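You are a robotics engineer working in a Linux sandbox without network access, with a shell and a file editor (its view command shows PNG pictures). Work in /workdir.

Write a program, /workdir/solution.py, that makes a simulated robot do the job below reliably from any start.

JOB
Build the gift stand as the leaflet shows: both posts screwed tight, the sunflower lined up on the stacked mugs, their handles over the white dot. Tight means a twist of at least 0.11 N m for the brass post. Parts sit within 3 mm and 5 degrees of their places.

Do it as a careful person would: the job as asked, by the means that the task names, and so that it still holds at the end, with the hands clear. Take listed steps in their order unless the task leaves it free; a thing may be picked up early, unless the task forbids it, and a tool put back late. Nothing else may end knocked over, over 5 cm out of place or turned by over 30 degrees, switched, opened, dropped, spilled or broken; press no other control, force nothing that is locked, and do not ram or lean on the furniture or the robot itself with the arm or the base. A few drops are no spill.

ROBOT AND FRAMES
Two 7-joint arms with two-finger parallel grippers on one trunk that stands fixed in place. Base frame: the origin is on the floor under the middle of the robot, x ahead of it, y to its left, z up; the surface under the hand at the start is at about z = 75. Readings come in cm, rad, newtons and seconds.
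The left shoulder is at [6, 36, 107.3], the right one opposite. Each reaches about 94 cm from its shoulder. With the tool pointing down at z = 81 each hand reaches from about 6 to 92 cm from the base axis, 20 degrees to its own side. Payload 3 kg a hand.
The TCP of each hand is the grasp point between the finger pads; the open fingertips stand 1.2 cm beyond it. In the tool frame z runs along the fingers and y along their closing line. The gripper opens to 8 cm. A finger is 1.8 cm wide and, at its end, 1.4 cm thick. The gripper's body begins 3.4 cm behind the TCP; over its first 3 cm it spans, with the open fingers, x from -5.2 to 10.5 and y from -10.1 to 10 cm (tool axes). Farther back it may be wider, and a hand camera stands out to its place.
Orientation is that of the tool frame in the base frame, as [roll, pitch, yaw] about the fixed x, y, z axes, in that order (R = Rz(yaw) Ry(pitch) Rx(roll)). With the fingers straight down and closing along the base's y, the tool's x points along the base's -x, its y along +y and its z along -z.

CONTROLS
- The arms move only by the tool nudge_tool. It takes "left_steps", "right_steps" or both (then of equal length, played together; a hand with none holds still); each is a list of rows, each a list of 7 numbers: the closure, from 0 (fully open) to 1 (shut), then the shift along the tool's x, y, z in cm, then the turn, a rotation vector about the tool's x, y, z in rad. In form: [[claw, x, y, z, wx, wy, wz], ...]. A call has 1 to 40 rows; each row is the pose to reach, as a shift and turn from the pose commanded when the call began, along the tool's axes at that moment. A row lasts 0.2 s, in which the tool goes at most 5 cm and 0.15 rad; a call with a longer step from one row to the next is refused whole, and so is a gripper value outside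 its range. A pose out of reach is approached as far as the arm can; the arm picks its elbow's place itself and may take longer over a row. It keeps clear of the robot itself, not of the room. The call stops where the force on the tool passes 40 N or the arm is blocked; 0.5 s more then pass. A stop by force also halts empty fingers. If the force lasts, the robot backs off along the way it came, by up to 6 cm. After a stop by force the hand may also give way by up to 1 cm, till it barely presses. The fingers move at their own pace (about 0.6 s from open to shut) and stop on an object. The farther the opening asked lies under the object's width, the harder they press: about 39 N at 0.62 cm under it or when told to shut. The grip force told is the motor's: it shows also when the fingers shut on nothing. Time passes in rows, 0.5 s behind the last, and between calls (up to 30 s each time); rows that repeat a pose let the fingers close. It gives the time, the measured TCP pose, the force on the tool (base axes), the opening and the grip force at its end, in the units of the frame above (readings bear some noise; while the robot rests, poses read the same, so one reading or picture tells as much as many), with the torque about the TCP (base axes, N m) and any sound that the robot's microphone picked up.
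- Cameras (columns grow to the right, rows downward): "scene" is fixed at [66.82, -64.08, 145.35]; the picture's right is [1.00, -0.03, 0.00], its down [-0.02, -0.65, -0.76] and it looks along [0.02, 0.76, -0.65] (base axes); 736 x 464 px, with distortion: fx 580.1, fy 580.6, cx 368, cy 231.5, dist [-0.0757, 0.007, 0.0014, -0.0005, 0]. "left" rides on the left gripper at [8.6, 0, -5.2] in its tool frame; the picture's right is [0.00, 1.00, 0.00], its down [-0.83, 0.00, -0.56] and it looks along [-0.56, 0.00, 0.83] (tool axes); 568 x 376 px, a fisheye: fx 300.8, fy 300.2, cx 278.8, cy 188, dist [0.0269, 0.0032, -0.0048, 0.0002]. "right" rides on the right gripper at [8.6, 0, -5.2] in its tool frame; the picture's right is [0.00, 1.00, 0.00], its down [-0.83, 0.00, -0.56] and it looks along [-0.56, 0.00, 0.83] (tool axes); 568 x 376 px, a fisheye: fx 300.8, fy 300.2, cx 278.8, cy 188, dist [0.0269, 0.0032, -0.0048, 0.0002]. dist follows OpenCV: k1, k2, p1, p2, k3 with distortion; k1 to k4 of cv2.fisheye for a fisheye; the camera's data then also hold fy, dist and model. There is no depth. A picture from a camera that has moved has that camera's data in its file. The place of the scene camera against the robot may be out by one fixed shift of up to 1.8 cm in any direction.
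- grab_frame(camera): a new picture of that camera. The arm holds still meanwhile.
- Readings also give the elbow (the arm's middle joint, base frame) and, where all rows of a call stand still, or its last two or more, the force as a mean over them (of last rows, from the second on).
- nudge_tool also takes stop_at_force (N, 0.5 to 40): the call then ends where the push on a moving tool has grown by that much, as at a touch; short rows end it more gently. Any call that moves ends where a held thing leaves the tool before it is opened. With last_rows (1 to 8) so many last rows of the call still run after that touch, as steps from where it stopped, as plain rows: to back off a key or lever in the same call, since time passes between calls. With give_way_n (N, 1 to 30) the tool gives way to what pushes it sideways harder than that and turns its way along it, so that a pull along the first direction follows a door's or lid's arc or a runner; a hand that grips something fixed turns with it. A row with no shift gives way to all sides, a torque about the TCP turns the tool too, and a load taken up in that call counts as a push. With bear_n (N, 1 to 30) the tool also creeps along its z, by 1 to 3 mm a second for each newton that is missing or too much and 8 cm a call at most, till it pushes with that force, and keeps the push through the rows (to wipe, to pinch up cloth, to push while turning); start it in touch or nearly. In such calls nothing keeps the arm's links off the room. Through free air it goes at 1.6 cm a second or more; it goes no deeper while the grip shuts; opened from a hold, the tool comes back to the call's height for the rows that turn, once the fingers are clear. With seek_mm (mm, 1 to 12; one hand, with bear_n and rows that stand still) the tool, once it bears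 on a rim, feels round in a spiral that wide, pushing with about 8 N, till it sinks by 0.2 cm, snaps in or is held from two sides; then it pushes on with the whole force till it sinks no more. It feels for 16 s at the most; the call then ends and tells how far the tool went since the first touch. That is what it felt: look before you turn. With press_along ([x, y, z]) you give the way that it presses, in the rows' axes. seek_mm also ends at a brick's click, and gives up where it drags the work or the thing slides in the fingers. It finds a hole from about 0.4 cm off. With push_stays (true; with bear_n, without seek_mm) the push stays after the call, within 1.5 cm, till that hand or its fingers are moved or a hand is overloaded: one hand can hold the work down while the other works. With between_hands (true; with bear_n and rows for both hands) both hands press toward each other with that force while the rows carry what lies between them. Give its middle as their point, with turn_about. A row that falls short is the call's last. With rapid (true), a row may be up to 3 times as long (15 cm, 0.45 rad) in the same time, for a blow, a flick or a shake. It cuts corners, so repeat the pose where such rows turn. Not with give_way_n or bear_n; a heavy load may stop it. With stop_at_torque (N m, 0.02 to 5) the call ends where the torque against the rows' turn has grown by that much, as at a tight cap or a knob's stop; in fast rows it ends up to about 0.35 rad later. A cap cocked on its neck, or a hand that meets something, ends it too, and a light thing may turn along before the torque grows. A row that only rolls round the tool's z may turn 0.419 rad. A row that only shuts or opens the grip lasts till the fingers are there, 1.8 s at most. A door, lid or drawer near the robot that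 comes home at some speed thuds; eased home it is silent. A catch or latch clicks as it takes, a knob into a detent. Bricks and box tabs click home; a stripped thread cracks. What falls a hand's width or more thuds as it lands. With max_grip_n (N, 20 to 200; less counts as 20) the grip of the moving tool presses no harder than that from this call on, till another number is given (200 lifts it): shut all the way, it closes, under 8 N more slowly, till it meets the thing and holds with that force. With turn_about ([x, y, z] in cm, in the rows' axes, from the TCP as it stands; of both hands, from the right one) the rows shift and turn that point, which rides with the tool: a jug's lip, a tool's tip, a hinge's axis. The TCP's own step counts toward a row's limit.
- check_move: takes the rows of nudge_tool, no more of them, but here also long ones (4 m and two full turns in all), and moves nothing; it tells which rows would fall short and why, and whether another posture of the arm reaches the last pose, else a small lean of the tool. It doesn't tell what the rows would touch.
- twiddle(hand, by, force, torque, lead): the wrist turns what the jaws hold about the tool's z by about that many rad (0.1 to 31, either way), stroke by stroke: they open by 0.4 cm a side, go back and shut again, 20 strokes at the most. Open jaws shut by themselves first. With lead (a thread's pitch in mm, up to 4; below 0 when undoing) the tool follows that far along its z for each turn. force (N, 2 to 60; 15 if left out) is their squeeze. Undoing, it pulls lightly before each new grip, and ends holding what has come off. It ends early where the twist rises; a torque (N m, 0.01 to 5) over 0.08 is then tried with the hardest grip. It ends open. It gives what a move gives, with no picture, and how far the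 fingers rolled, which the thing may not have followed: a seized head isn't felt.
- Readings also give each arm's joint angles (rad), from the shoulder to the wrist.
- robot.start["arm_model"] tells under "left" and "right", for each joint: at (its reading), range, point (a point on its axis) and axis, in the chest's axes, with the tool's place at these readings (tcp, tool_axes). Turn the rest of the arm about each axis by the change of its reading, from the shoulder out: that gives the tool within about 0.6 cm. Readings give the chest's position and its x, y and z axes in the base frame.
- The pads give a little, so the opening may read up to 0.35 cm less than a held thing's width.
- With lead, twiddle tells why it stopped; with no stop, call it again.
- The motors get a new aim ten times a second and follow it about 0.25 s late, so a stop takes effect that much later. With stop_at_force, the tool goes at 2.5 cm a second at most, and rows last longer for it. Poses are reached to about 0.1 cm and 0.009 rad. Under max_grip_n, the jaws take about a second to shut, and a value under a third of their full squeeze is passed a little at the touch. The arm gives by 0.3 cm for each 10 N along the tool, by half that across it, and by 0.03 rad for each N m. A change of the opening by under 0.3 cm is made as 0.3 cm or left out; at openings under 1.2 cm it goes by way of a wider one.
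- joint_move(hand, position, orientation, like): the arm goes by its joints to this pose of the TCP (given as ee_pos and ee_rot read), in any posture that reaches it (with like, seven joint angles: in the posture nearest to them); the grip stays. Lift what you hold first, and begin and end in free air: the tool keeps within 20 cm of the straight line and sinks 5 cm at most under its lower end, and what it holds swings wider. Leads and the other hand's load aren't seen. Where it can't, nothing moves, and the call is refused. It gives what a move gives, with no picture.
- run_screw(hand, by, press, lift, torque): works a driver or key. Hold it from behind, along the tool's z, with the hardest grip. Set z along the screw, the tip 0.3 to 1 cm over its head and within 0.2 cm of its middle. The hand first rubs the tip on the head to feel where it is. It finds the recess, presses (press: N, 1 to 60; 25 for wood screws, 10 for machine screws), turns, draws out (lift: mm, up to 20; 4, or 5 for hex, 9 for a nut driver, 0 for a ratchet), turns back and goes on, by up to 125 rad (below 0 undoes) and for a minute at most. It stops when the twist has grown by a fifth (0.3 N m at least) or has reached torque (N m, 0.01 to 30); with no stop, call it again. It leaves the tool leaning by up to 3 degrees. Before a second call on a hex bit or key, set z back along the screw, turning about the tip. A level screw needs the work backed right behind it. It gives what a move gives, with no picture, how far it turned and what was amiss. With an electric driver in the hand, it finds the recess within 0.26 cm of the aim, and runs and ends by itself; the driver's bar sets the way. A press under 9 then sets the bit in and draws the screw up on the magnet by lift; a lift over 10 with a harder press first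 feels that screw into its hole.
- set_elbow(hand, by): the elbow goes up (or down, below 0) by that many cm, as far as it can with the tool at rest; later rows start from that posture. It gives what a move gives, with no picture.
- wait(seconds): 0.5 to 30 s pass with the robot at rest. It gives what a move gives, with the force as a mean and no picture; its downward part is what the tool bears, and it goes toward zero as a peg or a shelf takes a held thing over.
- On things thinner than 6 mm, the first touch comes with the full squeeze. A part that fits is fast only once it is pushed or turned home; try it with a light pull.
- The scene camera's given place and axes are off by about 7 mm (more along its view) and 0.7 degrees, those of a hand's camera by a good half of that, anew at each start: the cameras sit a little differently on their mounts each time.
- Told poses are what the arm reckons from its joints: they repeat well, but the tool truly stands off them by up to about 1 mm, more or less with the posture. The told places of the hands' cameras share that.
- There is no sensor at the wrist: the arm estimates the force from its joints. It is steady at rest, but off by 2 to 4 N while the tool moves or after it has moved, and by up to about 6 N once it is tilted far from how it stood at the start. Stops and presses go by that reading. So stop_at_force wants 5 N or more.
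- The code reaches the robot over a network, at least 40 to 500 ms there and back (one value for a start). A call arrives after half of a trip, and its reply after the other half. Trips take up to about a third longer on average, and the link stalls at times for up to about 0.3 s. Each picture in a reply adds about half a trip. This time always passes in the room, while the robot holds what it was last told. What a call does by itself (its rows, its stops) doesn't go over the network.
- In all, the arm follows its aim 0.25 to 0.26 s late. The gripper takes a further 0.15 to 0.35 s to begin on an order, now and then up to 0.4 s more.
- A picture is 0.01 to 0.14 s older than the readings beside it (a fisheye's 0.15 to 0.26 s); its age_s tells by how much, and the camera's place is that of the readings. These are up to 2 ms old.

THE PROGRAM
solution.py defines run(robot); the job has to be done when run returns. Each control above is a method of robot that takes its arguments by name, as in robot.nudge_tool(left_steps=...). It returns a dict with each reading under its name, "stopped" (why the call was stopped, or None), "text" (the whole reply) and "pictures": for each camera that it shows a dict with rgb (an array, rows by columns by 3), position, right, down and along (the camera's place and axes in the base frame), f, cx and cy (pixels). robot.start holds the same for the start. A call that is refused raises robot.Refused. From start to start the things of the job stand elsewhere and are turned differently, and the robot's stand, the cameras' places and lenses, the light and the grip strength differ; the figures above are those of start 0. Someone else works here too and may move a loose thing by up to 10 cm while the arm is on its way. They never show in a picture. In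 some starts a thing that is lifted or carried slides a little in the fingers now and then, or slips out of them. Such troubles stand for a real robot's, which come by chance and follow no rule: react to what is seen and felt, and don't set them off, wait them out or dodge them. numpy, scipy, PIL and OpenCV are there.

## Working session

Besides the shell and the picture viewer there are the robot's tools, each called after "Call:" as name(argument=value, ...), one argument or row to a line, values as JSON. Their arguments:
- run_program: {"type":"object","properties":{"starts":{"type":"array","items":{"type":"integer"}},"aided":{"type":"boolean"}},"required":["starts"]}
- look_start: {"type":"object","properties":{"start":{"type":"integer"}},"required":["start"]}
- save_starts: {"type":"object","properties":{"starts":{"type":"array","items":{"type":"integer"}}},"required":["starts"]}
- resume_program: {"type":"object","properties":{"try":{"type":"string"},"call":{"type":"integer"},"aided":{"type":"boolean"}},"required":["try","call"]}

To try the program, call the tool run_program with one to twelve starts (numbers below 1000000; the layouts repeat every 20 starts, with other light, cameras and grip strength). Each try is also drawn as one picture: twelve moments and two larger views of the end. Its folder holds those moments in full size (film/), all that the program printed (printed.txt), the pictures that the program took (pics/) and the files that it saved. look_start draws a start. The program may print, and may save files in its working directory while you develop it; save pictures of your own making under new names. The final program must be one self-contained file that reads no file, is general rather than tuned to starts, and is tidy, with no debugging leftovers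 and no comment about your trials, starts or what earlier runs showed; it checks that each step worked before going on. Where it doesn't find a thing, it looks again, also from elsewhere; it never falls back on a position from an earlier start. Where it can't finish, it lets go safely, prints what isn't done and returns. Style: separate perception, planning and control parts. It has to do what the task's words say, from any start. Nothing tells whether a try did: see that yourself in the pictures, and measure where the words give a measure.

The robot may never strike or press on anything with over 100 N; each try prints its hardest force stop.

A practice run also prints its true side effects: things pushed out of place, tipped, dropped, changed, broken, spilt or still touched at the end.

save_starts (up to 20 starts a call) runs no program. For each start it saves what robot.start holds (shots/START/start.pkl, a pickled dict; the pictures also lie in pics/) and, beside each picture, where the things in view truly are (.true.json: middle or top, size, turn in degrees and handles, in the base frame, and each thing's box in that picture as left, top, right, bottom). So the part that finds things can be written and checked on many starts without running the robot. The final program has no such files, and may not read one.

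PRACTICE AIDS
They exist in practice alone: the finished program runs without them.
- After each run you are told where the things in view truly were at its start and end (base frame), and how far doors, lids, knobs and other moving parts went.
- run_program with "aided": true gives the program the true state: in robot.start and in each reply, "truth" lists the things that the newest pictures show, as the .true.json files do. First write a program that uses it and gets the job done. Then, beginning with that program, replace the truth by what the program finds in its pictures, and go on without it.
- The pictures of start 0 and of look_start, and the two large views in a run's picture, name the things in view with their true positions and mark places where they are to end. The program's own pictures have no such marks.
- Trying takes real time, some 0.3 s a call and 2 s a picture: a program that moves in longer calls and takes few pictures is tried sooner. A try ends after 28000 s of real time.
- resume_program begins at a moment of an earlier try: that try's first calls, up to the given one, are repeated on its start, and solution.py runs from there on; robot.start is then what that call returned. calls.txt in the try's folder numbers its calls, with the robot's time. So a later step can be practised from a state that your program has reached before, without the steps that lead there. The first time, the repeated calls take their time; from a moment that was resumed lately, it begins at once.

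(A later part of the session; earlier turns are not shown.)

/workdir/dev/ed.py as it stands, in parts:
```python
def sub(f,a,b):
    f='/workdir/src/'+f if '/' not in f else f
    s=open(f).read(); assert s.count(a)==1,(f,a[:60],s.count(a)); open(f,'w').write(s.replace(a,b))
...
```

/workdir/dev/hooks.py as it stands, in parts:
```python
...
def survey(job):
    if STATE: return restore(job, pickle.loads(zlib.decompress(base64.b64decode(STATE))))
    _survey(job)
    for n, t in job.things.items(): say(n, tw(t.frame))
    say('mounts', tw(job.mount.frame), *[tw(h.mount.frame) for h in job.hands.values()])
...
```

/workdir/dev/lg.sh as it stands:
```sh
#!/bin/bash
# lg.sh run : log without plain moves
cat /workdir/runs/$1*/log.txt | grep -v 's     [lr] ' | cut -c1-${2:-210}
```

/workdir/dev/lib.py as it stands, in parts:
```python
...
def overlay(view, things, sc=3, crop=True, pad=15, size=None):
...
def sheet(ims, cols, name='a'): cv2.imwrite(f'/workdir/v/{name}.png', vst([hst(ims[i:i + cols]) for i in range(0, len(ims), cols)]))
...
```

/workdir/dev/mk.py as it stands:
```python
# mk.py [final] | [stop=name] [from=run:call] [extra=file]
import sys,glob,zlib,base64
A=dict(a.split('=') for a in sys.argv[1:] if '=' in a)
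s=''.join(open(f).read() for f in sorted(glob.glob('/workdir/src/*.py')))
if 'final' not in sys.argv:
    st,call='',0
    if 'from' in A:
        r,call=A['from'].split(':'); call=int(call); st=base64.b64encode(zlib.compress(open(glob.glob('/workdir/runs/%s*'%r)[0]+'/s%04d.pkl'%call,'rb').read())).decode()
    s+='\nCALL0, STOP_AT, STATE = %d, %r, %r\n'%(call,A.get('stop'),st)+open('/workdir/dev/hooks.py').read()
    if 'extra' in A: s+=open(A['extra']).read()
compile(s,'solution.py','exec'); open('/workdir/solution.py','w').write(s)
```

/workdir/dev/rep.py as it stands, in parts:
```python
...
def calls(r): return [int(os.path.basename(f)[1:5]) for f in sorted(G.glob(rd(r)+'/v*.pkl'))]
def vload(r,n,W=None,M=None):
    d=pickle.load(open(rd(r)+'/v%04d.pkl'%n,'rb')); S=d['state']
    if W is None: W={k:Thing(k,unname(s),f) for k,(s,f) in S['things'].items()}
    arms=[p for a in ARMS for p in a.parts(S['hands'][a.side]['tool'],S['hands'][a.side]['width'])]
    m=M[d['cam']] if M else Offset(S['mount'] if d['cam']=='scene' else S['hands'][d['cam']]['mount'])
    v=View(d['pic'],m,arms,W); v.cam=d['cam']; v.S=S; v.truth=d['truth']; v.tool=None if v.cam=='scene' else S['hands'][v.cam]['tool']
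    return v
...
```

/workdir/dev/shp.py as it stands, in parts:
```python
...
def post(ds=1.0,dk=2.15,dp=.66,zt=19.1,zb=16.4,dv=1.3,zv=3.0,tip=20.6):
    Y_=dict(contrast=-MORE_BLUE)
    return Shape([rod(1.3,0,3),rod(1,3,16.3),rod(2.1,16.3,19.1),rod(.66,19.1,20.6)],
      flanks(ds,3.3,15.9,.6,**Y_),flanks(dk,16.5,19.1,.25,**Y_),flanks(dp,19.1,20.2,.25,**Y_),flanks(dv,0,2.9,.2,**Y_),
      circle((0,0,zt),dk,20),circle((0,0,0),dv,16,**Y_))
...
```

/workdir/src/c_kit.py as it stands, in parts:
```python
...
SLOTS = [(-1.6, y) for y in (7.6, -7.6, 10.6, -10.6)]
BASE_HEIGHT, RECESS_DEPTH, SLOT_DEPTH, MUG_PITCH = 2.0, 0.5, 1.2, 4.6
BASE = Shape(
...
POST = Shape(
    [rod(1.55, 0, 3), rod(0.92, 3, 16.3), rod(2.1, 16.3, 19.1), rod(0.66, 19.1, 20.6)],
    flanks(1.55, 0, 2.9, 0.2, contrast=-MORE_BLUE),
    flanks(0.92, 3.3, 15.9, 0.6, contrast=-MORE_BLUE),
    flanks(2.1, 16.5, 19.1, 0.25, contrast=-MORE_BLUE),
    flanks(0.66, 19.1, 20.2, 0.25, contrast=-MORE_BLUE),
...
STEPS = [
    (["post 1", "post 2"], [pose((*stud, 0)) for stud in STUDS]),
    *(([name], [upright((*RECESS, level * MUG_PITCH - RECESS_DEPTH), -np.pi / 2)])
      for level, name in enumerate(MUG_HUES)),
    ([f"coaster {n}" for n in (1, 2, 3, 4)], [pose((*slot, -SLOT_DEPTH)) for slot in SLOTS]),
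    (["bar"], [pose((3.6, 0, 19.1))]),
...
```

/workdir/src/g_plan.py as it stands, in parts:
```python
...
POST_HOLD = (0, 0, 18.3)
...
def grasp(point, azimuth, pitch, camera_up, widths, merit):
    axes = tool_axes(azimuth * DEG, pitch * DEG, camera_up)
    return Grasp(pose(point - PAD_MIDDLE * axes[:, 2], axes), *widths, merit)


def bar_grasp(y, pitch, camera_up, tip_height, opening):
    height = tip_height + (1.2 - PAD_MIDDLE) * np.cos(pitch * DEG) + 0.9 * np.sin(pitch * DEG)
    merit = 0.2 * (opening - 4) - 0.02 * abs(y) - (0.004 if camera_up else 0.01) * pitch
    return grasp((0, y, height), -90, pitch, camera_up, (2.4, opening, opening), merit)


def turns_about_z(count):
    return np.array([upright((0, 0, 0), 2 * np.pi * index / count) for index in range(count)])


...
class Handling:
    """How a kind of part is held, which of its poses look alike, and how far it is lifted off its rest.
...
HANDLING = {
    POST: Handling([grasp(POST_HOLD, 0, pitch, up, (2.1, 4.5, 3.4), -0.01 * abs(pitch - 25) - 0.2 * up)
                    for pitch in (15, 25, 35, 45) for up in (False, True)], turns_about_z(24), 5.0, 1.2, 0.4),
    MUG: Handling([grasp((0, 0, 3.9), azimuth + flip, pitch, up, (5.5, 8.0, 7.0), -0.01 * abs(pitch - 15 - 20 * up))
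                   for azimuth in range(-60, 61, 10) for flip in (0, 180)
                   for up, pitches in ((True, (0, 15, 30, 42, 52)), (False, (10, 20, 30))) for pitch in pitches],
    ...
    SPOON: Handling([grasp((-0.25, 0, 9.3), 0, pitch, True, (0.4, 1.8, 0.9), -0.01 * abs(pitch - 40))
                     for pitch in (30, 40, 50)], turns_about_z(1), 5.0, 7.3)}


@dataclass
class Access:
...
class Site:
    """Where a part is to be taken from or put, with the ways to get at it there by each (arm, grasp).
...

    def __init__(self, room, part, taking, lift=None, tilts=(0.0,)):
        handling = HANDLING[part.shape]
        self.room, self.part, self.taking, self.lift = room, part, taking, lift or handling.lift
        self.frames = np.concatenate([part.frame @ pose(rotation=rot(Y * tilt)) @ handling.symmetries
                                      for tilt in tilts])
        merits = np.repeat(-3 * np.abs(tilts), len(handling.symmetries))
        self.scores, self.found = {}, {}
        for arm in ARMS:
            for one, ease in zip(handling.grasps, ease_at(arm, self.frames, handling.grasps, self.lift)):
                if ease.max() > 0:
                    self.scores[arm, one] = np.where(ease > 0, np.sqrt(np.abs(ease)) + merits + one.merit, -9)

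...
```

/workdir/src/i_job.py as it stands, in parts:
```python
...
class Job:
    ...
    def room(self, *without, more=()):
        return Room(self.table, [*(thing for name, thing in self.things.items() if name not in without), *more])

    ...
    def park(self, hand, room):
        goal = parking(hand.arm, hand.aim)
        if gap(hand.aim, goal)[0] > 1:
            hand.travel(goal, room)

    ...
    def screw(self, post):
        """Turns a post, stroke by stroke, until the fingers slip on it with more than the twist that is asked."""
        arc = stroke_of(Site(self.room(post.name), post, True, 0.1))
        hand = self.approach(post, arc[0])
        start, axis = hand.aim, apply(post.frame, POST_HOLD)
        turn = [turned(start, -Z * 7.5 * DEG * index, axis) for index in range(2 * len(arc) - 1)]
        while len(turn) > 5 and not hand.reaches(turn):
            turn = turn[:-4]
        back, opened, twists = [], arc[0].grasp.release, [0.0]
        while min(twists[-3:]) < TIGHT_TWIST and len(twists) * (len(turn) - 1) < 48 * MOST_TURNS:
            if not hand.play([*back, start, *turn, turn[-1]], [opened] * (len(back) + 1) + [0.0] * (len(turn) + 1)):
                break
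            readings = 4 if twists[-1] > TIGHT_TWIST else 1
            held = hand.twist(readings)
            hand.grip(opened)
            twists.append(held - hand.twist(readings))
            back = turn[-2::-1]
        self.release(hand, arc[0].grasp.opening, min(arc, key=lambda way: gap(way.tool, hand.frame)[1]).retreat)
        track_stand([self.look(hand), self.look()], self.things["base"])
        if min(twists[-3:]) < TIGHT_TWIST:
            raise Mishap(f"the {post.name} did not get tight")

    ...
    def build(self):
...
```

```bash
cd /workdir && dev/lg.sh 021_start0 230 | tail -n +20; echo; tail -n 45 runs/021_start2/log.txt | cut -c1-220
```

```text
#41 68s rest [71.52  3.57 76.22  0.    0.    0.05]
#41 68s leaflet [95.96 -7.26 75.02 -2.11 24.94  9.52]
#41 68s mounts [-0.24 -0.15  0.22 -0.62 -0.21 -0.51] [-0.47 -0.   -0.12 -0.11 -0.06  0.12] [-0.11 -0.16  1.51 -0.08 -0.   -0.38]
#41 68s STEP (['green mug'],) cpu 166
#41 68s approach green mug l az-61 p30U w5.5 s2.4
#46 109s resting green mug 1.01 [ 78.89  27.18  75.02   0.     0.   169.05] moved [-0.05  0.07  0.    0.    0.    0.4 ] TRUE [78.1, 27.3, 77.5] yaw 169.0 tilt 0 z [75.0, 80.0]
#50 118s put green mug l az40 p30U w5.5 s2.4 [ 80.51   3.58  76.51  -0.01   0.01 -89.96]
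#56 131s stand 0.98 [81.9   3.49 77.06  0.    0.    0.1 ] TRUE [81.9, 3.5, 76.6] yaw -90.0 tilt 0 z [75.0, 78.2]
#56 131s held green mug 0.85 [ 80.48   3.55  78.07  -0.68  -0.25 -90.26] moved [ 0.03  0.02  0.06 -0.24 -0.45 -0.33] TRUE [80.5, 2.8, 80.5] yaw -91.0 tilt 0 z [78.0, 83.0]
#63 145s stand 0.99 [81.88  3.5  77.07  0.    0.    0.13] TRUE [81.9, 3.5, 76.6] yaw -90.0 tilt 0 z [75.0, 78.2]
#63 145s placed green mug off [ 0.06  0.    0.05  0.13 -0.08  0.19] TRUE [80.5, 2.7, 79.0] yaw -90.0 tilt 0 z [76.5, 81.5]
#63 145s STEP (['teal mug'],) cpu 172
#63 145s approach teal mug l az50 p30U w5.5 s2.4
#68 151s resting teal mug 0.98 [ 65.06  10.5   75.02   0.     0.   -80.1 ] moved [ 0.1  -0.04 -0.    0.    0.    0.39] TRUE [65.2, 9.7, 77.5] yaw -80.0 tilt 0 z [75.0, 80.0]
#72 160s put teal mug l az40 p30U w5.5 s2.4 [ 80.48   3.5   81.17   0.     0.   -89.87]
#77 164s stand 0.99 [81.87  3.52 77.05  0.    0.    0.14] TRUE [81.9, 3.5, 76.6] yaw -90.0 tilt 0 z [75.0, 78.2]
#77 164s held teal mug 0.85 [ 80.47   3.52  82.72  -0.52  -0.06 -89.42] moved [-0.   -0.03  0.07 -0.16 -0.36  0.26] TRUE [80.5, 2.7, 85.1] yaw -90.0 tilt 0 z [82.6, 87.6]
#84 176s stand 0.99 [81.89  3.49 77.06  0.    0.    0.12] TRUE [81.9, 3.5, 76.6] yaw -90.0 tilt 0 z [75.0, 78.2]
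#84 176s placed teal mug off [ 0.04  0.04 -0.12 -0.15  0.21 -0.27] TRUE [80.5, 2.6, 83.5] yaw -91.0 tilt 0 z [81.0, 86.0]
#84 176s STEP (['blue mug'],) cpu 176
#84 176s approach blue mug l az-2 p20D w5.5 s2.4
#89 186s resting blue mug 0.70 [ 88.96  26.1   75.01   0.     0.   125.83] moved [-0.15  0.03 -0.    0.    0.   -1.71] TRUE [89.7, 26.5, 77.5] yaw 25.0 tilt 0 z [75.0, 80.0]
#93 196s put blue mug l az35 p20D w5.5 s2.4 [ 81.86  26.52  75.06   0.     0.   165.  ]
#98 200s stand 0.70 [81.97  3.48 77.09  0.    0.   -0.06] TRUE [81.9, 3.5, 76.6] yaw -90.0 tilt 0 z [75.0, 78.2]
#98 200s held blue mug 0.43 [ 82.01  26.48  76.09  -0.81   0.59 165.23] moved [-0.08  0.    0.06  0.36  0.47  0.28] TRUE [82.3, 27.3, 78.5] yaw 64.0 tilt 0 z [76.0, 81.1]
#105 212s stand 0.98 [81.97  3.5  77.09  0.    0.   -0.01] TRUE [81.9, 3.5, 76.6] yaw -90.0 tilt 0 z [75.0, 78.2]
#105 212s placed blue mug off [-0.15 -0.07 -0.04 -0.1   0.14  0.83] TRUE [82.3, 27.3, 77.5] yaw 64.0 tilt 0 z [75.0, 80.0]
#105 212s STEP (['blue mug'],) cpu 182
#105 212s approach blue mug l az-64 p30U w5.5 s2.4
#110 220s resting blue mug 0.91 [81.97 26.54 75.02 -0.17  0.07 66.87] moved [  0.06   0.03   0.     0.25   0.17 -98.95] TRUE [82.3, 27.3, 77.5] yaw 64.0 tilt 0 z [75.0, 80.0]
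#110 220s MISHAP the blue mug lies otherwise than planned
#110 220s STEP (['blue mug'],) cpu 184
#110 220s approach blue mug l az67 p30U w5.5 s2.4
#114 232s resting blue mug 0.97 [81.97 26.49 75.02 -0.17  0.07 64.55] moved [-0.04 -0.02  0.    0.01  0.   -2.32] TRUE [82.3, 27.3, 77.5] yaw 64.0 tilt 0 z [75.0, 80.0]
#118 241s put blue mug l az-90 p30U w5.5 s2.4 [ 80.57   3.5   85.79  -0.    -0.   -90.01]
#123 251s stand 0.99 [81.92  3.54 77.07  0.    0.   -0.05] TRUE [81.9, 3.5, 76.6] yaw -90.0 tilt 0 z [75.0, 78.2]
#123 251s held blue mug 0.78 [ 80.62   3.53  87.32  -0.09  -0.16 -90.34] moved [-0.05  0.    0.01 -0.03 -0.12 -0.09] TRUE [80.6, 2.7, 89.8] yaw -91.0 tilt 0 z [87.2, 92.3]
#130 265s stand 0.98 [81.9   3.54 77.05  0.    0.    0.05] TRUE [81.9, 3.5, 76.6] yaw -90.0 tilt 0 z [75.0, 78.2]
#130 265s placed blue mug off [-0.05 -0.03 -0.26  0.05  0.02 -0.19] TRUE [80.5, 2.7, 88.0] yaw -90.0 tilt 0 z [85.5, 90.5]
#130 265s STEP (['orange mug'],) cpu 190
#130 265s approach orange mug l az-113 p30U w5.5 s2.4
#135 272s resting orange mug 0.99 [  67.69   23.9    75.03   -0.     -0.   -113.53] moved [ 0.01  0.07  0.    0.    0.   -0.46] TRUE [67.3, 23.1, 77.5] yaw -113.0 tilt 0 z [75.0, 80.0]
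#139 282s put orange mug l az-90 p30U w5.5 s2.4 [ 80.5    3.54  90.35   0.     0.   -89.95]
#144 287s stand 1.00 [81.92  3.53 77.02  0.    0.   -0.03] TRUE [81.9, 3.5, 76.6] yaw -90.0 tilt 0 z [75.0, 78.2]
#144 287s held orange mug 0.76 [ 80.55   3.58  91.8    0.21  -0.08 -89.31] moved [ 0.01  0.03 -0.02  0.06  0.08  0.68] TRUE [80.5, 2.7, 94.3] yaw -89.0 tilt 0 z [91.8, 96.8]
#151 301s stand 0.98 [81.9   3.54 77.02  0.    0.    0.08] TRUE [81.9, 3.5, 76.6] yaw -90.0 tilt 0 z [75.0, 78.2]
#151 301s placed orange mug off [-0.08  0.07 -0.33  0.31  0.2   0.32] TRUE [80.6, 2.7, 92.5] yaw -90.0 tilt 0 z [90.0, 95.0]
#151 301s STEP (['coaster 1', 'coaster 2', 'coaster 3', 'coaster 4'],) cpu 196
#151 301s MISHAP no grasp brings the coaster 1 to its place
#151 301s STEP (['coaster 1', 'coaster 2', 'coaster 3', 'coaster 4'],) cpu 198
#151 301s MISHAP no grasp brings the coaster 1 to its place
#151 301s STEP (['coaster 1', 'coaster 2', 'coaster 3', 'coaster 4'],) cpu 199
#151 301s MISHAP no grasp brings the coaster 1 to its place
#151 301s STEP (['coaster 1', 'coaster 2', 'coaster 3', 'coaster 4'],) cpu 200
#151 301s MISHAP no grasp brings the coaster 1 to its place
#151 301s STEP (['coaster 1', 'coaster 2', 'coaster 3', 'coaster 4'],) cpu 202
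#151 301s MISHAP no grasp brings the coaster 1 to its place
#151 301s STEP (['coaster 1', 'coaster 2', 'coaster 3', 'coaster 4'],) cpu 203
#151 301s MISHAP no grasp brings the coaster 1 to its place

#41 68s blue mug [ 90.32  21.84  74.92   0.     0.   -61.58]
#41 68s bar [71.52  3.42 76.13  0.    0.    0.03]
#41 68s rest [71.52  3.42 76.13  0.    0.    0.03]
#41 68s leaflet [98.97  3.59 74.92 -1.07 24.98  4.83]
#41 68s mounts [-0.38 -0.27  0.58 -0.25 -1.01  0.42] [ 0.15 -0.34  0.31 -0.07  0.13 -0.09] [-0.28  0.22  0.11 -0.49 -0.41 -0.2 ]
#41 68s STEP (['post 1', 'post 2'],) cpu 167
#41 68s approach post 1 r az75 p45D w2.1 s2.3
#42 99s     r 1 c0.44  [46.03, -40.99, 105.99] F [-0.2, 0.2, -0.3] T [0.07, 0.08, 0.02] w 4.51 
#44 103s     r 17 c0.44  [80.85, -20.61, 97.36] F [0.7, 2.6, -0.1] T [-0.14, 0.01, 0.08] w 4.51 
#46 105s resting post 1 0.97 [ 81.71 -17.71  75.32  -0.85   0.89  75.36] moved [-0.63 -0.03 -0.    0.06  1.08  0.12] TRUE [81.8, -17.0, 85.7] yaw -90.0 tilt 0 z [75.4, 96.0]
#47 106s     r 1 c0.44  [80.79, -20.93, 97.3] F [1.3, 2.6, -0.3] T [-0.21, 0.07, 0.24] w 4.51 
#48 109s     r 10 c0.44 {'stop_at_force': 8.0} [81.72, -17.55, 93.75] F [1.7, 2.0, -0.8] T [-0.02, 0.12, 0.26] w 4.51 
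#49 111s     r 1 c1.00  [81.72, -17.52, 93.8] F [1.9, 2.2, -0.6] T [-0.02, 0.2, 0.28] w 2.14 
#50 114s     r 11 c1.00 {'stop_at_force': 15.0} [81.69, -17.5, 98.82] F [0.9, 2.2, -2.0] T [0.03, 0.09, 0.09] w 2.14 
#50 114s put post 1 r az15 p45D w2.1 s2.0 [85.51  8.43 76.92 -0.06  0.   15.05]
#52 118s     r 17 c1.00  [85.31, 8.44, 97.6] F [1.6, 1.9, -0.6] T [-0.16, 0.32, 0.07] w 2.14 
#55 120s stand 0.00 [81.92  3.4  76.92  0.    0.    0.06] TRUE [81.9, 3.5, 76.6] yaw -90.0 tilt 0 z [75.0, 78.2]
#55 120s held post 1 0.72 [85.8   8.49 79.03  0.19 -0.6  15.13] moved [ 0.29 -0.01 -0.08  0.33 -0.55 -0.03] TRUE [86.0, 8.6, 89.5] yaw -150.0 tilt 1 z [79.2, 99.8]
#56 123s     r 2 c1.00  [85.2, 8.44, 97.04] F [3.2, 2.2, -1.6] T [-0.18, 0.36, 0.05] w 2.14 
#57 126s     r 17 c1.00 {'stop_at_force': 6.0} [85.2, 8.44, 96.62] F [2.5, 2.8, -0.1] T [-0.12, 0.11, 0.01] w 2.14 stopped in row 11 (right hand): force
#58 127s     r 2 c1.00  [85.2, 8.53, 97.01] F [2.4, 3.1, -1.6] T [-0.21, 0.18, -0.11] w 2.14 
#59 129s     r 17 c1.00 {'stop_at_force': 6.0} [85.19, 8.53, 96.62] F [2.7, 2.2, 1.0] T [-0.15, 0.32, 0.04] w 2.14 stopped in row 9 (right hand): force
#60 130s     r 2 c1.00  [85.18, 8.3, 97.02] F [1.2, 3.1, -0.2] T [-0.36, 0.21, -0.03] w 2.14 
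#61 133s     r 17 c1.00 {'stop_at_force': 6.0} [85.2, 8.3, 96.6] F [0.5, 2.9, 2.0] T [-0.28, 0.27, -0.2] w 2.14 stopped in row 9 (right hand): force
#62 134s     r 2 c1.00  [85.26, 8.33, 97.05] F [1.3, 2.4, -0.8] T [-0.14, 0.32, -0.09] w 2.14 
#63 136s     r 17 c1.00 {'stop_at_force': 6.0} [85.26, 8.4, 96.62] F [0.4, 2.4, 1.6] T [-0.19, 0.12, 0.07] w 2.14 stopped in row 9 (right hand): force
#64 138s     r 2 c1.00  [85.11, 8.28, 97.01] F [1.6, 1.8, -0.3] T [-0.14, 0.33, 0.0] w 2.14 
#65 140s     r 17 c1.00 {'stop_at_force': 6.0} [85.16, 8.33, 96.61] F [1.2, 1.9, 1.5] T [-0.17, 0.24, 0.09] w 2.14 stopped in row 10 (right hand): force
#66 142s     r 2 c1.00  [85.27, 8.33, 97.04] F [1.1, 1.4, -0.9] T [-0.2, 0.22, 0.02] w 2.14 
#67 144s     r 17 c1.00 {'stop_at_force': 6.0} [85.27, 8.42, 96.6] F [1.7, 1.2, 0.6] T [-0.16, 0.22, 0.07] w 2.14 stopped in row 9 (right hand): force
#68 145s     r 2 c1.00  [85.14, 8.26, 97.07] F [1.9, 1.9, -1.8] T [-0.06, 0.26, 0.03] w 2.14 
#69 148s     r 17 c1.00 {'stop_at_force': 6.0} [85.18, 8.3, 96.61] F [1.1, 1.9, 0.9] T [-0.25, 0.31, 0.08] w 2.14 stopped in row 9 (right hand): force
#70 149s     r 2 c1.00  [85.31, 8.22, 97.06] F [1.4, 2.1, -0.3] T [-0.16, 0.22, 0.0] w 2.14 
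#71 151s     r 17 c1.00 {'stop_at_force': 6.0} [85.32, 8.23, 96.61] F [2.3, 2.0, 2.2] T [-0.17, 0.32, 0.03] w 2.14 stopped in row 9 (right hand): force
#72 152s     r 2 c1.00  [85.16, 8.33, 97.04] F [1.5, 2.4, -1.2] T [-0.24, 0.21, -0.03] w 2.14 
#73 155s     r 17 c1.00 {'stop_at_force': 6.0} [85.17, 8.34, 96.61] F [1.2, 1.8, -0.1] T [-0.1, 0.15, -0.01] w 2.14 stopped in row 10 (right hand): force
#74 156s     r 2 c1.00  [85.26, 8.41, 97.1] F [1.3, 1.6, 0.0] T [-0.12, 0.33, 0.01] w 2.14 
#75 159s     r 17 c1.00 {'stop_at_force': 6.0} [85.27, 8.4, 96.61] F [2.2, 1.9, 1.8] T [-0.07, 0.32, 0.12] w 2.14 stopped in row 10 (right hand): force
#76 160s     r 2 c1.00  [85.24, 8.12, 96.98] F [1.1, 1.2, -0.5] T [-0.04, 0.29, -0.04] w 2.14 
#77 163s     r 17 c1.00 {'stop_at_force': 6.0} [85.27, 8.15, 96.61] F [0.6, 1.9, 1.1] T [-0.21, 0.26, -0.01] w 2.14 stopped in row 10 (right hand): force
#78 164s     r 2 c1.00  [85.44, 8.31, 97.0] F [1.5, 1.7, -0.8] T [-0.09, 0.26, 0.01] w 2.14 
#79 167s     r 17 c1.00 {'stop_at_force': 6.0} [85.47, 8.33, 96.62] F [2.3, 2.6, 0.9] T [-0.18, 0.3, -0.05] w 2.14 stopped in row 10 (right hand): force
#80 168s     r 2 c1.00  [85.24, 8.34, 97.02] F [1.9, 1.7, -0.9] T [-0.09, 0.28, 0.06] w 2.14 
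#81 170s     r 17 c1.00 {'stop_at_force': 6.0} [85.18, 8.33, 96.61] F [1.0, 1.5, 1.0] T [-0.12, 0.08, 0.07] w 2.14 stopped in row 10 (right hand): force
#81 170s MISHAP the post 1 does not go into its seat
```

View /workdir/runs/021_start0/film.png

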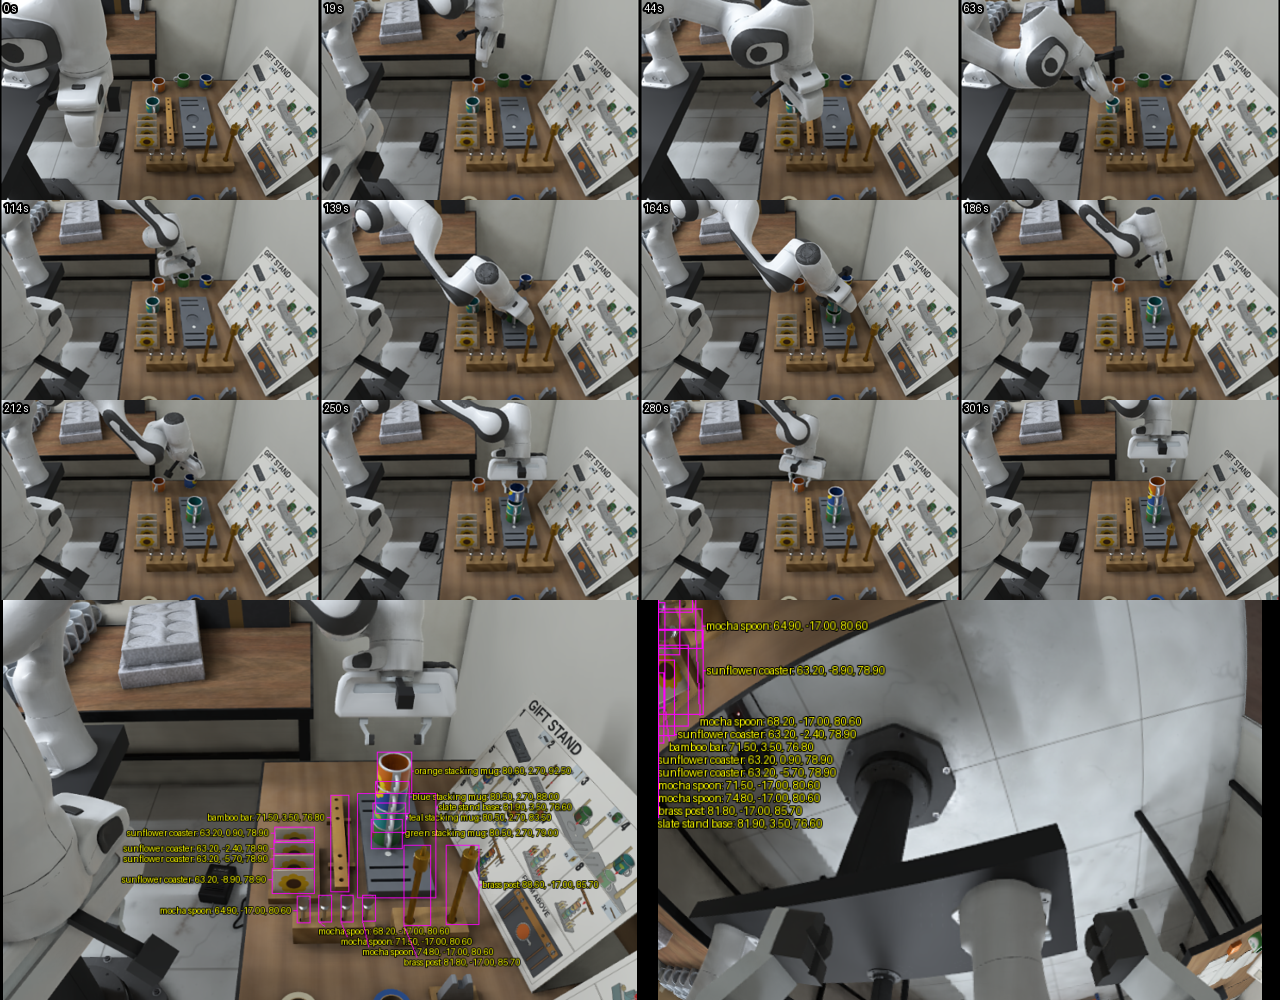

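```bash
cd /workdir && ls runs/021_start2/*.pkl | tr '\n' ' '; dev/lg.sh 019 200 | grep -v ' tw ' | tail -n 32; cat > /tmp/a.py <<'E'
from rep import *
ims=[]
for r,ns in (('021_start2',calls('021_start2')[-3:]),('019',calls('019')[9:12])):
  for n in ns:
    v=vload(r,n); ts=[t for k,t in v.things.items() if 'post 1' in k or 'post 2' in k or k=='base']
    ims.append(overlay(v,ts,crop=False,size=(568,376)))
sheet(ims,3)
E
./py /tmp/a.py
```

```text
runs/021_start2/s0041.pkl runs/021_start2/v0005.pkl runs/021_start2/v0009.pkl runs/021_start2/v0013.pkl runs/021_start2/v0017.pkl runs/021_start2/v0021.pkl runs/021_start2/v0027.pkl runs/021_start2/v0031.pkl runs/021_start2/v0035.pkl runs/021_start2/v0039.pkl runs/021_start2/v0046.pkl runs/021_start2/v0054.pkl runs/021_start2/v0055.pkl #51 78s put post 1 r az15 p45U w2.1 s2.1 [85.5   8.59 77.02  0.02 -0.   15.07]
#57 98s stand 0.98 [81.94  3.64 76.98  0.    0.    0.02] TRUE [81.9, 3.5, 76.6] yaw -90.0 tilt 0 z [75.0, 78.2]
#57 98s held post 1 0.65 [85.45  8.81 79.28  0.67  0.02 14.99] moved [-0.03  0.19 -0.01  0.52  0.14  0.06] TRUE [85.5, 8.6, 89.6] yaw -151.0 tilt 0 z [79.3, 99.9]
#64 110s stand 0.99 [81.98  3.62 76.97  0.    0.    0.22] TRUE [81.9, 3.5, 76.6] yaw -90.0 tilt 0 z [75.0, 78.2]
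#64 110s placed post 1 off [ 0.04  0.05  0.42  0.19 -0.21 -0.04] TRUE [85.5, 8.5, 87.7] yaw -151.0 tilt 0 z [77.4, 98.0]
#64 110s approach post 1 l az45 p55U w2.1 s2.4
#71 124s resting post 1 0.49 [85.56  8.58 77.43  0.05 -0.26 46.71] moved [-0.02 -0.07  0.   -0.12  0.04  1.68] TRUE [85.5, 8.5, 87.7] yaw -151.0 tilt 0 z [77.4, 98.0]
#273 458s stand 0.99 [82.07  3.56 77.02  0.    0.    0.67] TRUE [82.0, 3.5, 76.6] yaw -89.0 tilt 0 z [75.0, 78.2]
#273 458s STEP (['post 2'],) cpu 13
#273 458s approach post 2 r az-30 p35U w2.1 s2.5
#280 471s resting post 2 0.53 [ 88.74 -16.83  75.41   0.41  -0.49 -28.43] moved [ 0.05  0.07 -0.    0.13  0.06  1.98] TRUE [88.6, -17.0, 85.7] yaw -90.0 tilt 0 z [75.4, 96.0]
#284 480s put post 2 r az1 p35U w2.1 s2.5 [85.73 -1.4  77.02  0.    0.    0.67]
#289 484s stand 0.93 [82.01  3.64 76.97  0.    0.    0.67] TRUE [82.0, 3.5, 76.6] yaw -89.0 tilt 0 z [75.0, 78.2]
#289 484s held post 2 0.74 [85.7  -1.47 79.24 -0.38  0.33  0.71] moved [-0.07 -0.02 -0.01 -0.21  0.3   0.03] TRUE [85.8, -1.5, 89.5] yaw -61.0 tilt 1 z [79.2, 99.9]
#296 497s stand 0.99 [82.02  3.67 76.95  0.    0.    0.74] TRUE [82.0, 3.5, 76.6] yaw -89.0 tilt 0 z [75.0, 78.2]
#296 497s placed post 2 off [-0.04  0.09  0.31  0.08 -0.22  0.39] TRUE [85.7, -1.4, 87.7] yaw -61.0 tilt 0 z [77.4, 98.0]
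#296 497s approach post 2 r az76 p55U w2.1 s2.4
#302 513s resting post 2 0.60 [85.7  -1.16 77.33  0.54 -0.42 72.77] moved [ 0.15  0.02 -0.    0.35 -0.48 -3.28] TRUE [85.7, -1.4, 87.7] yaw -61.0 tilt 0 z [77.4, 98.0]
#524 890s SHORT [0.65 0.01] ['left_joint angles: [-0.321, -0.435, 0.185, 2.531, 0.086, 1.044, -2.566]', 'right_joint angles: [0.086, 1.059, 0.426, 1.009, 0.717, 0.703, 1.614]', "right joints allow a t
#612 1040s stand 0.99 [82.08  3.65 76.95  0.    0.    0.39] TRUE [82.0, 3.5, 76.6] yaw -90.0 tilt 0 z [75.0, 78.2]
#612 1040s STEP (['green mug'],) cpu 20
#612 1040s approach green mug l az-61 p30D w5.5 s2.3
#619 1053s resting green mug 0.87 [ 78.93  27.03  75.02   0.     0.   169.21] moved [-0.13  0.2  -0.    0.    0.    0.29] TRUE [78.1, 27.3, 77.5] yaw 169.0 tilt 0 z [75.0, 80.0]
#623 1061s put green mug l az40 p30D w5.5 s1.9 [ 80.68   3.64  76.65   0.     0.   -89.61]
#628 1068s stand 0.96 [82.1   3.54 77.05  0.    0.    0.53] TRUE [82.0, 3.5, 76.6] yaw -90.0 tilt 0 z [75.0, 78.2]
#628 1068s held green mug 0.60 [ 80.52   3.61  78.13   0.05  -0.23 -89.47] moved [-0.02  0.02 -0.06  0.27 -0.14  0.29] TRUE [80.4, 2.7, 80.7] yaw -90.0 tilt 0 z [78.2, 83.2]
#635 1080s stand 0.99 [82.08  3.54 77.06  0.    0.    0.54] TRUE [82.0, 3.5, 76.6] yaw -90.0 tilt 0 z [75.0, 78.2]
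#635 1080s placed green mug off [ 0.22 -0.   -0.16  0.17 -0.27 -0.8 ] TRUE [80.6, 2.6, 79.0] yaw -90.0 tilt 0 z [76.5, 81.5]
#635 1080s STEP (['teal mug'],) cpu 25
#635 1080s approach teal mug l az39 p20D w5.5 s2.3
#640 1087s resting teal mug 0.14 [ 65.21  10.71  75.02   0.     0.   -80.5 ] moved [-0.09  0.14  0.    0.    0.    0.11] TRUE [63.6, 15.4, 77.5] yaw -82.0 tilt 0 z [75.0, 80.0]
#640 1087s MISHAP the teal mug is not where it was
```

View /workdir/v/a.png

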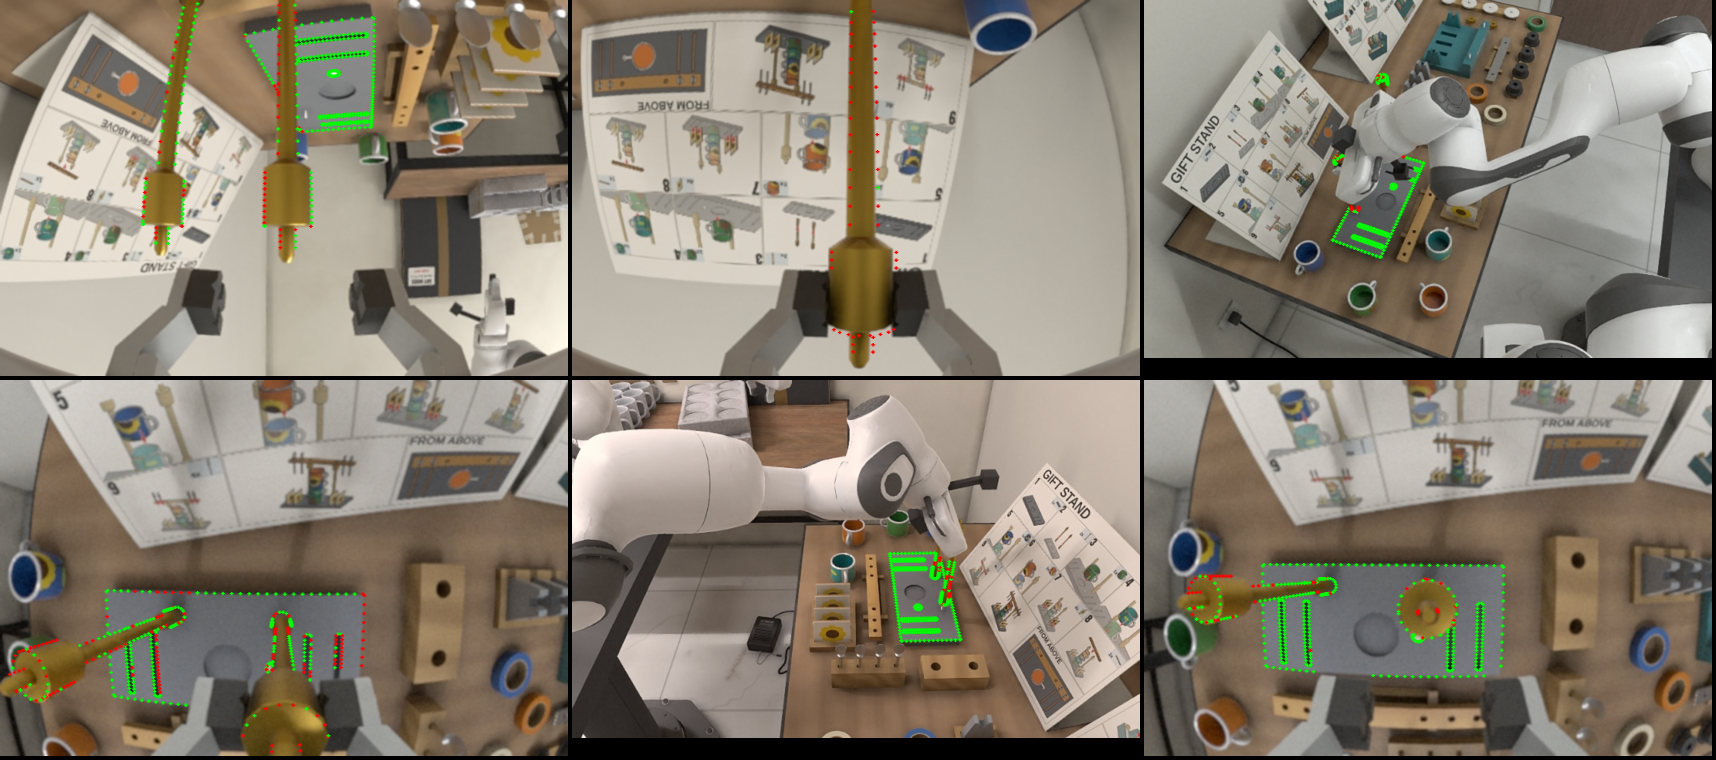

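```bash
cd /workdir && cat dev/ed.py && cat > /tmp/e.py <<'E'
from ed import *
sub('c_kit','2.0, 0.5, 1.2, 4.6','2.0, 0.5, 1.2, 4.5')
sub('g_plan','''    POST: Handling([grasp(POST_HOLD, 0, pitch, up, (2.1, 4.5, 3.4), -0.01 * abs(pitch - 25) - 0.2 * up)
                    for pitch in (15, 25, 35, 45) for up in (False, True)], turns_about_z(24), 5.0, 1.2, 0.4),''',
'''    POST: Handling([post_grasp(pitch, True) for pitch in (25, 35, 45)], turns_about_z(24), 5.0, 1.2, 0.4),''')
sub('g_plan','''def bar_grasp(''','''def post_grasp(pitch, camera_up):
    return grasp(POST_HOLD, 0, pitch, camera_up, (2.1, 4.5, 3.4), -0.01 * abs(pitch - 25) - 0.2 * camera_up)


def bar_grasp(''')
sub('g_plan','''tilts=(0.0,)):
        handling = HANDLING[part.shape]
''','''tilts=(0.0,), handling=None):
        handling = handling or HANDLING[part.shape]
''')
sub('g_plan','''turns_about_z(1), 5.0, 7.3)}
''','''turns_about_z(1), 5.0, 7.3)}
SCREWING = Handling([post_grasp(pitch, up) for pitch in (15, 25, 35, 45) for up in (False, True)],
                    turns_about_z(24), 0.1, 0.0)
''')
sub('i_job','Site(self.room(post.name), post, True, 0.1)','Site(self.room(post.name), post, True, handling=SCREWING)')
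E
./py /tmp/e.py; cat > /tmp/x.py <<'E'

def _run(robot):
    k = int(round(robot.start['left_ee_pos'][0] * 100))
    if abs(k - 5992) < 3:
        STEPS[:] = STEPS[0:6]
        def screw(job, post): job.things['base']
        Job.screw = screw
    else: STEPS[:] = [STEPS[0], *STEPS[6:]]
    job = Job(robot); job.survey(); job.build()
    for hand in job.hands.values(): job.park(hand, job.room())
E
./py dev/mk.py extra=/tmp/x.py; cat dev/dry.py
```

```text
def sub(f,a,b):
    f='/workdir/src/'+f if '/' not in f else f
    s=open(f).read(); assert s.count(a)==1,(f,a[:60],s.count(a)); open(f,'w').write(s.replace(a,b))
def span(f,a,z,b):
    """replace from the start of a up to (not including) z; z=None: to the end"""
    f='/workdir/src/'+f if '/' not in f else f
    s=open(f).read(); assert s.count(a)==1,(f,a[:60],s.count(a)); i=s.index(a); j=len(s) if z is None else s.index(z,i+1)
    open(f,'w').write(s[:i]+b+s[j:])
from lib import *
from lay import LAY
def world(st):
    T=LAY[st]; g=lambda k:[t for t in T if k in t['name']]; s=g('brass')[0]['centre'][1]+17; W={}
    def add(n,sh,f): W[n]=Thing(n,sh,f)
    add('base',BASE,upright((81.9,3.5+s,77))); add('rest',BAR_REST,upright((71.75,3.5+s,75)))
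    for (n,(sh,pn,ps,pl)),p in zip(RACKS.items(),((85.2,-17),(69.85,-17),(63.2,-4.03))):
        add(n,sh,upright((p[0],p[1]+s,75)))
        for i,q in enumerate(pl): add('%s %d'%(pn,i+1),ps,W[n].frame@pose(q))
    for n in MUG_HUES:
        t=g(n.split()[0]+' st')[0]; add(n,MUG,upright(np.r_[t['centre'][:2],75]-.85*heading(t['yaw']*DEG),t['yaw']*DEG))
    t=g('bamboo')[0]; add('bar',BAR,upright(np.r_[t['centre'][:2],t['foot_top_z'][0]],(t['yaw']+90)*DEG))
    return W
def desc(a):
    R=a.tool[:3,:3]; f=R[:,2]; up=R[:,0]@(unit(f*[1,1,0]) if np.hypot(*f[:2])>.05 else X)>0
    return '%s az%.0f p%.0f%s %.1f'%(a.arm.side[0],np.arctan2(*(f if np.hypot(*f[:2])>.05 else R[:,0])[1::-1])/DEG,np.arccos(-f[2])/DEG,'U' if up else 'D',a.score)
if __name__=='__main__':
  for st in map(int,sys.argv[1:]):
    W=world(st); B=W['base'].frame; t0=time.time(); out=[]
    area=cv2.convexHull(np.concatenate([t.surface() for t in W.values()])[:,:2].astype(np.float32))[:,0]
    room=lambda n,*more:Room(75,[t for k,t in W.items() if k!=n]+list(more))
    def group(names,goals,lift,tilts=(0,),extra=(),only_stage=False):
        names=list(names); goals=list(goals)
        while names:
            sh=W[names[0]]
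            P={n:Site(room(n),W[n],True) for n in names}
            G=[Site(room(names[0] if len(names)==1 else None,*extra),sh.at(g),False,lift,np.array(tilts)*DEG) for g in goals]
            best=[max(((tr.score,n,i,tr) for n in names for tr in itertools.islice(transfers(P[n],G[i]),1)),default=(-9,names[0],i,None),key=lambda x:x[0]) for i in range(len(goals))]
            sc,n,i,tr=min(best,key=lambda x:x[0])
            if only_stage:
                later=next(transfers(Site(room(n,*extra),W[n],True),G[i]),None)
                if later and later.score>1.2: return
                sc=-9
            if sc<1.3 and sh.shape in (MUG,BAR):
                so=max(itertools.islice(stopovers(P[n],G[i],area),4),default=None,key=lambda t:t.score)
                if so and so.score>sc+.3:
                    W[n].frame=so.put.frame; out.append('%s STAGE[%s > %s @%s]'%(n,desc(so.pick),desc(so.put),tw(W[n].frame)[[0,1,5]].round()))
                    if only_stage: return
                    continue
            if sc<-8: out.append('%s FAIL(%d,%d)'%(n,len(P[n].leading(5)),len(G[i].leading(5))))
            else: out.append('%s[%s > %s]'%(n,desc(tr.pick),desc(tr.put)))
            if only_stage: return
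            W[n].frame=goals.pop(i); names.remove(n)
    group(['post 1','post 2'],[B@pose((*p,0)) for p in STUDS],2)
    for k,n in enumerate(MUG_HUES): group([n],[B@upright((*RECESS,-.3+4.6*k),-np.pi/2)],1.5)
    CG=[B@pose((*p,-1.2)) for p in SLOTS]; BG=[B@pose((3.6,0,19.1))]
    group(['bar'],BG,2.5,(0,-3,-6),[Thing('c',COASTER,g) for g in CG],True)
    group(['coaster %d'%i for i in (1,2,3,4)],CG,2)
    group(['bar'],BG,2.5,(0,-3,-6))
    group(['spoon %d'%i for i in (1,2,3,4)],[B@pose((3.6,y,20.3-7.3)) for y in SPOON_HOLES],8.2)
    print(st,round(time.time()-t0),'; '.join(out).replace(' mug','').replace('coaster ','c').replace('spoon ','s'))Traceback (most recent call last):
  File "/tmp/e.py", line 2, in <module>
    sub('c_kit','2.0, 0.5, 1.2, 4.6','2.0, 0.5, 1.2, 4.5')
    ~~~^^^^^^^^^^^^^^^^^^^^^^^^^^^^^^^^^^^^^^^^^^^^^^^^^^^
  File "/workdir/dev/ed.py", line 3, in sub
    s=open(f).read(); assert s.count(a)==1,(f,a[:60],s.count(a)); open(f,'w').write(s.replace(a,b))
      ~~~~^^^
FileNotFoundError: [Errno 2] No such file or directory: '/workdir/src/c_kit'
```

```bash
cd /workdir && sed -i "s#f='/workdir/src/'+f if '/' not in f else f#f='/workdir/src/'+f.replace('.py','')+'.py' if '/' not in f else f#" dev/ed.py && ./py /tmp/e.py && ./py dev/mk.py extra=/tmp/x.py && ./py dev/dry.py 0 2
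```

```text
0 9 post 1[r az75 p45U 2.1 > r az15 p45U 1.8]; post 2[r az-15 p35U 2.2 > r az0 p35U 2.2]; green[l az-61 p30D 2.3 > l az40 p30D 1.9]; teal[l az40 p20D 2.3 > l az30 p20D 1.8]; blue STAGE[l az35 p30U 2.4 > l az-65 p30U 2.4 @[ 86.  25. -75.]]; blue[l az55 p42U 2.4 > l az40 p42U 2.0]; orange[l az-103 p20D 2.4 > l az-80 p20D 2.4]; c1[l az0 p45U 1.9 > l az0 p45U 2.2]; c2[l az-90 p20D 2.4 > l az-90 p20D 2.4]; c3[r az90 p10D 2.5 > r az90 p10D 2.4]; c4[l az-90 p10D 2.5 > l az-90 p10D 2.5]; bar[l az-90 p40U 2.1 > l az-83 p40U 1.7]; s1[l az0 p50U 1.8 > l az0 p50U 2.1]; s2[l az0 p50U 1.8 > l az0 p50U 1.6]; s3[l az0 p30U 2.1 > l az0 p30U 2.4]; s4[l az0 p30U 1.7 > l az0 p30U 1.4]
2 6 post 1[r az75 p45U 2.1 > r az15 p45U 1.8]; post 2[r az-15 p35U 2.2 > r az0 p35U 2.2]; green[l az-50 p42U 2.4 > l az-40 p42U 2.1]; teal[l az-45 p42U 2.0 > l az-40 p42U 2.0]; blue STAGE[l az-58 p42U 2.1 > l az25 p42U 2.3 @[ 88.  23. 165.]]; blue[l az-65 p42U 2.4 > l az40 p42U 2.0]; orange[l az28 p10D 2.2 > l az-30 p10D 2.2]; c1[l az0 p45U 1.9 > l az0 p45U 2.2]; c2[l az-90 p20D 2.4 > l az-90 p20D 2.4]; c3[r az90 p10D 2.5 > r az90 p10D 2.4]; c4[l az-90 p10D 2.5 > l az-90 p10D 2.5]; bar[l az-90 p40U 2.1 > l az-83 p40U 1.7]; s1[l az0 p50U 1.8 > l az0 p50U 2.1]; s2[l az0 p50U 1.8 > l az0 p50U 1.6]; s3[l az0 p30U 2.1 > l az0 p30U 2.4]; s4[l az0 p30U 1.7 > l az0 p30U 1.4]
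```

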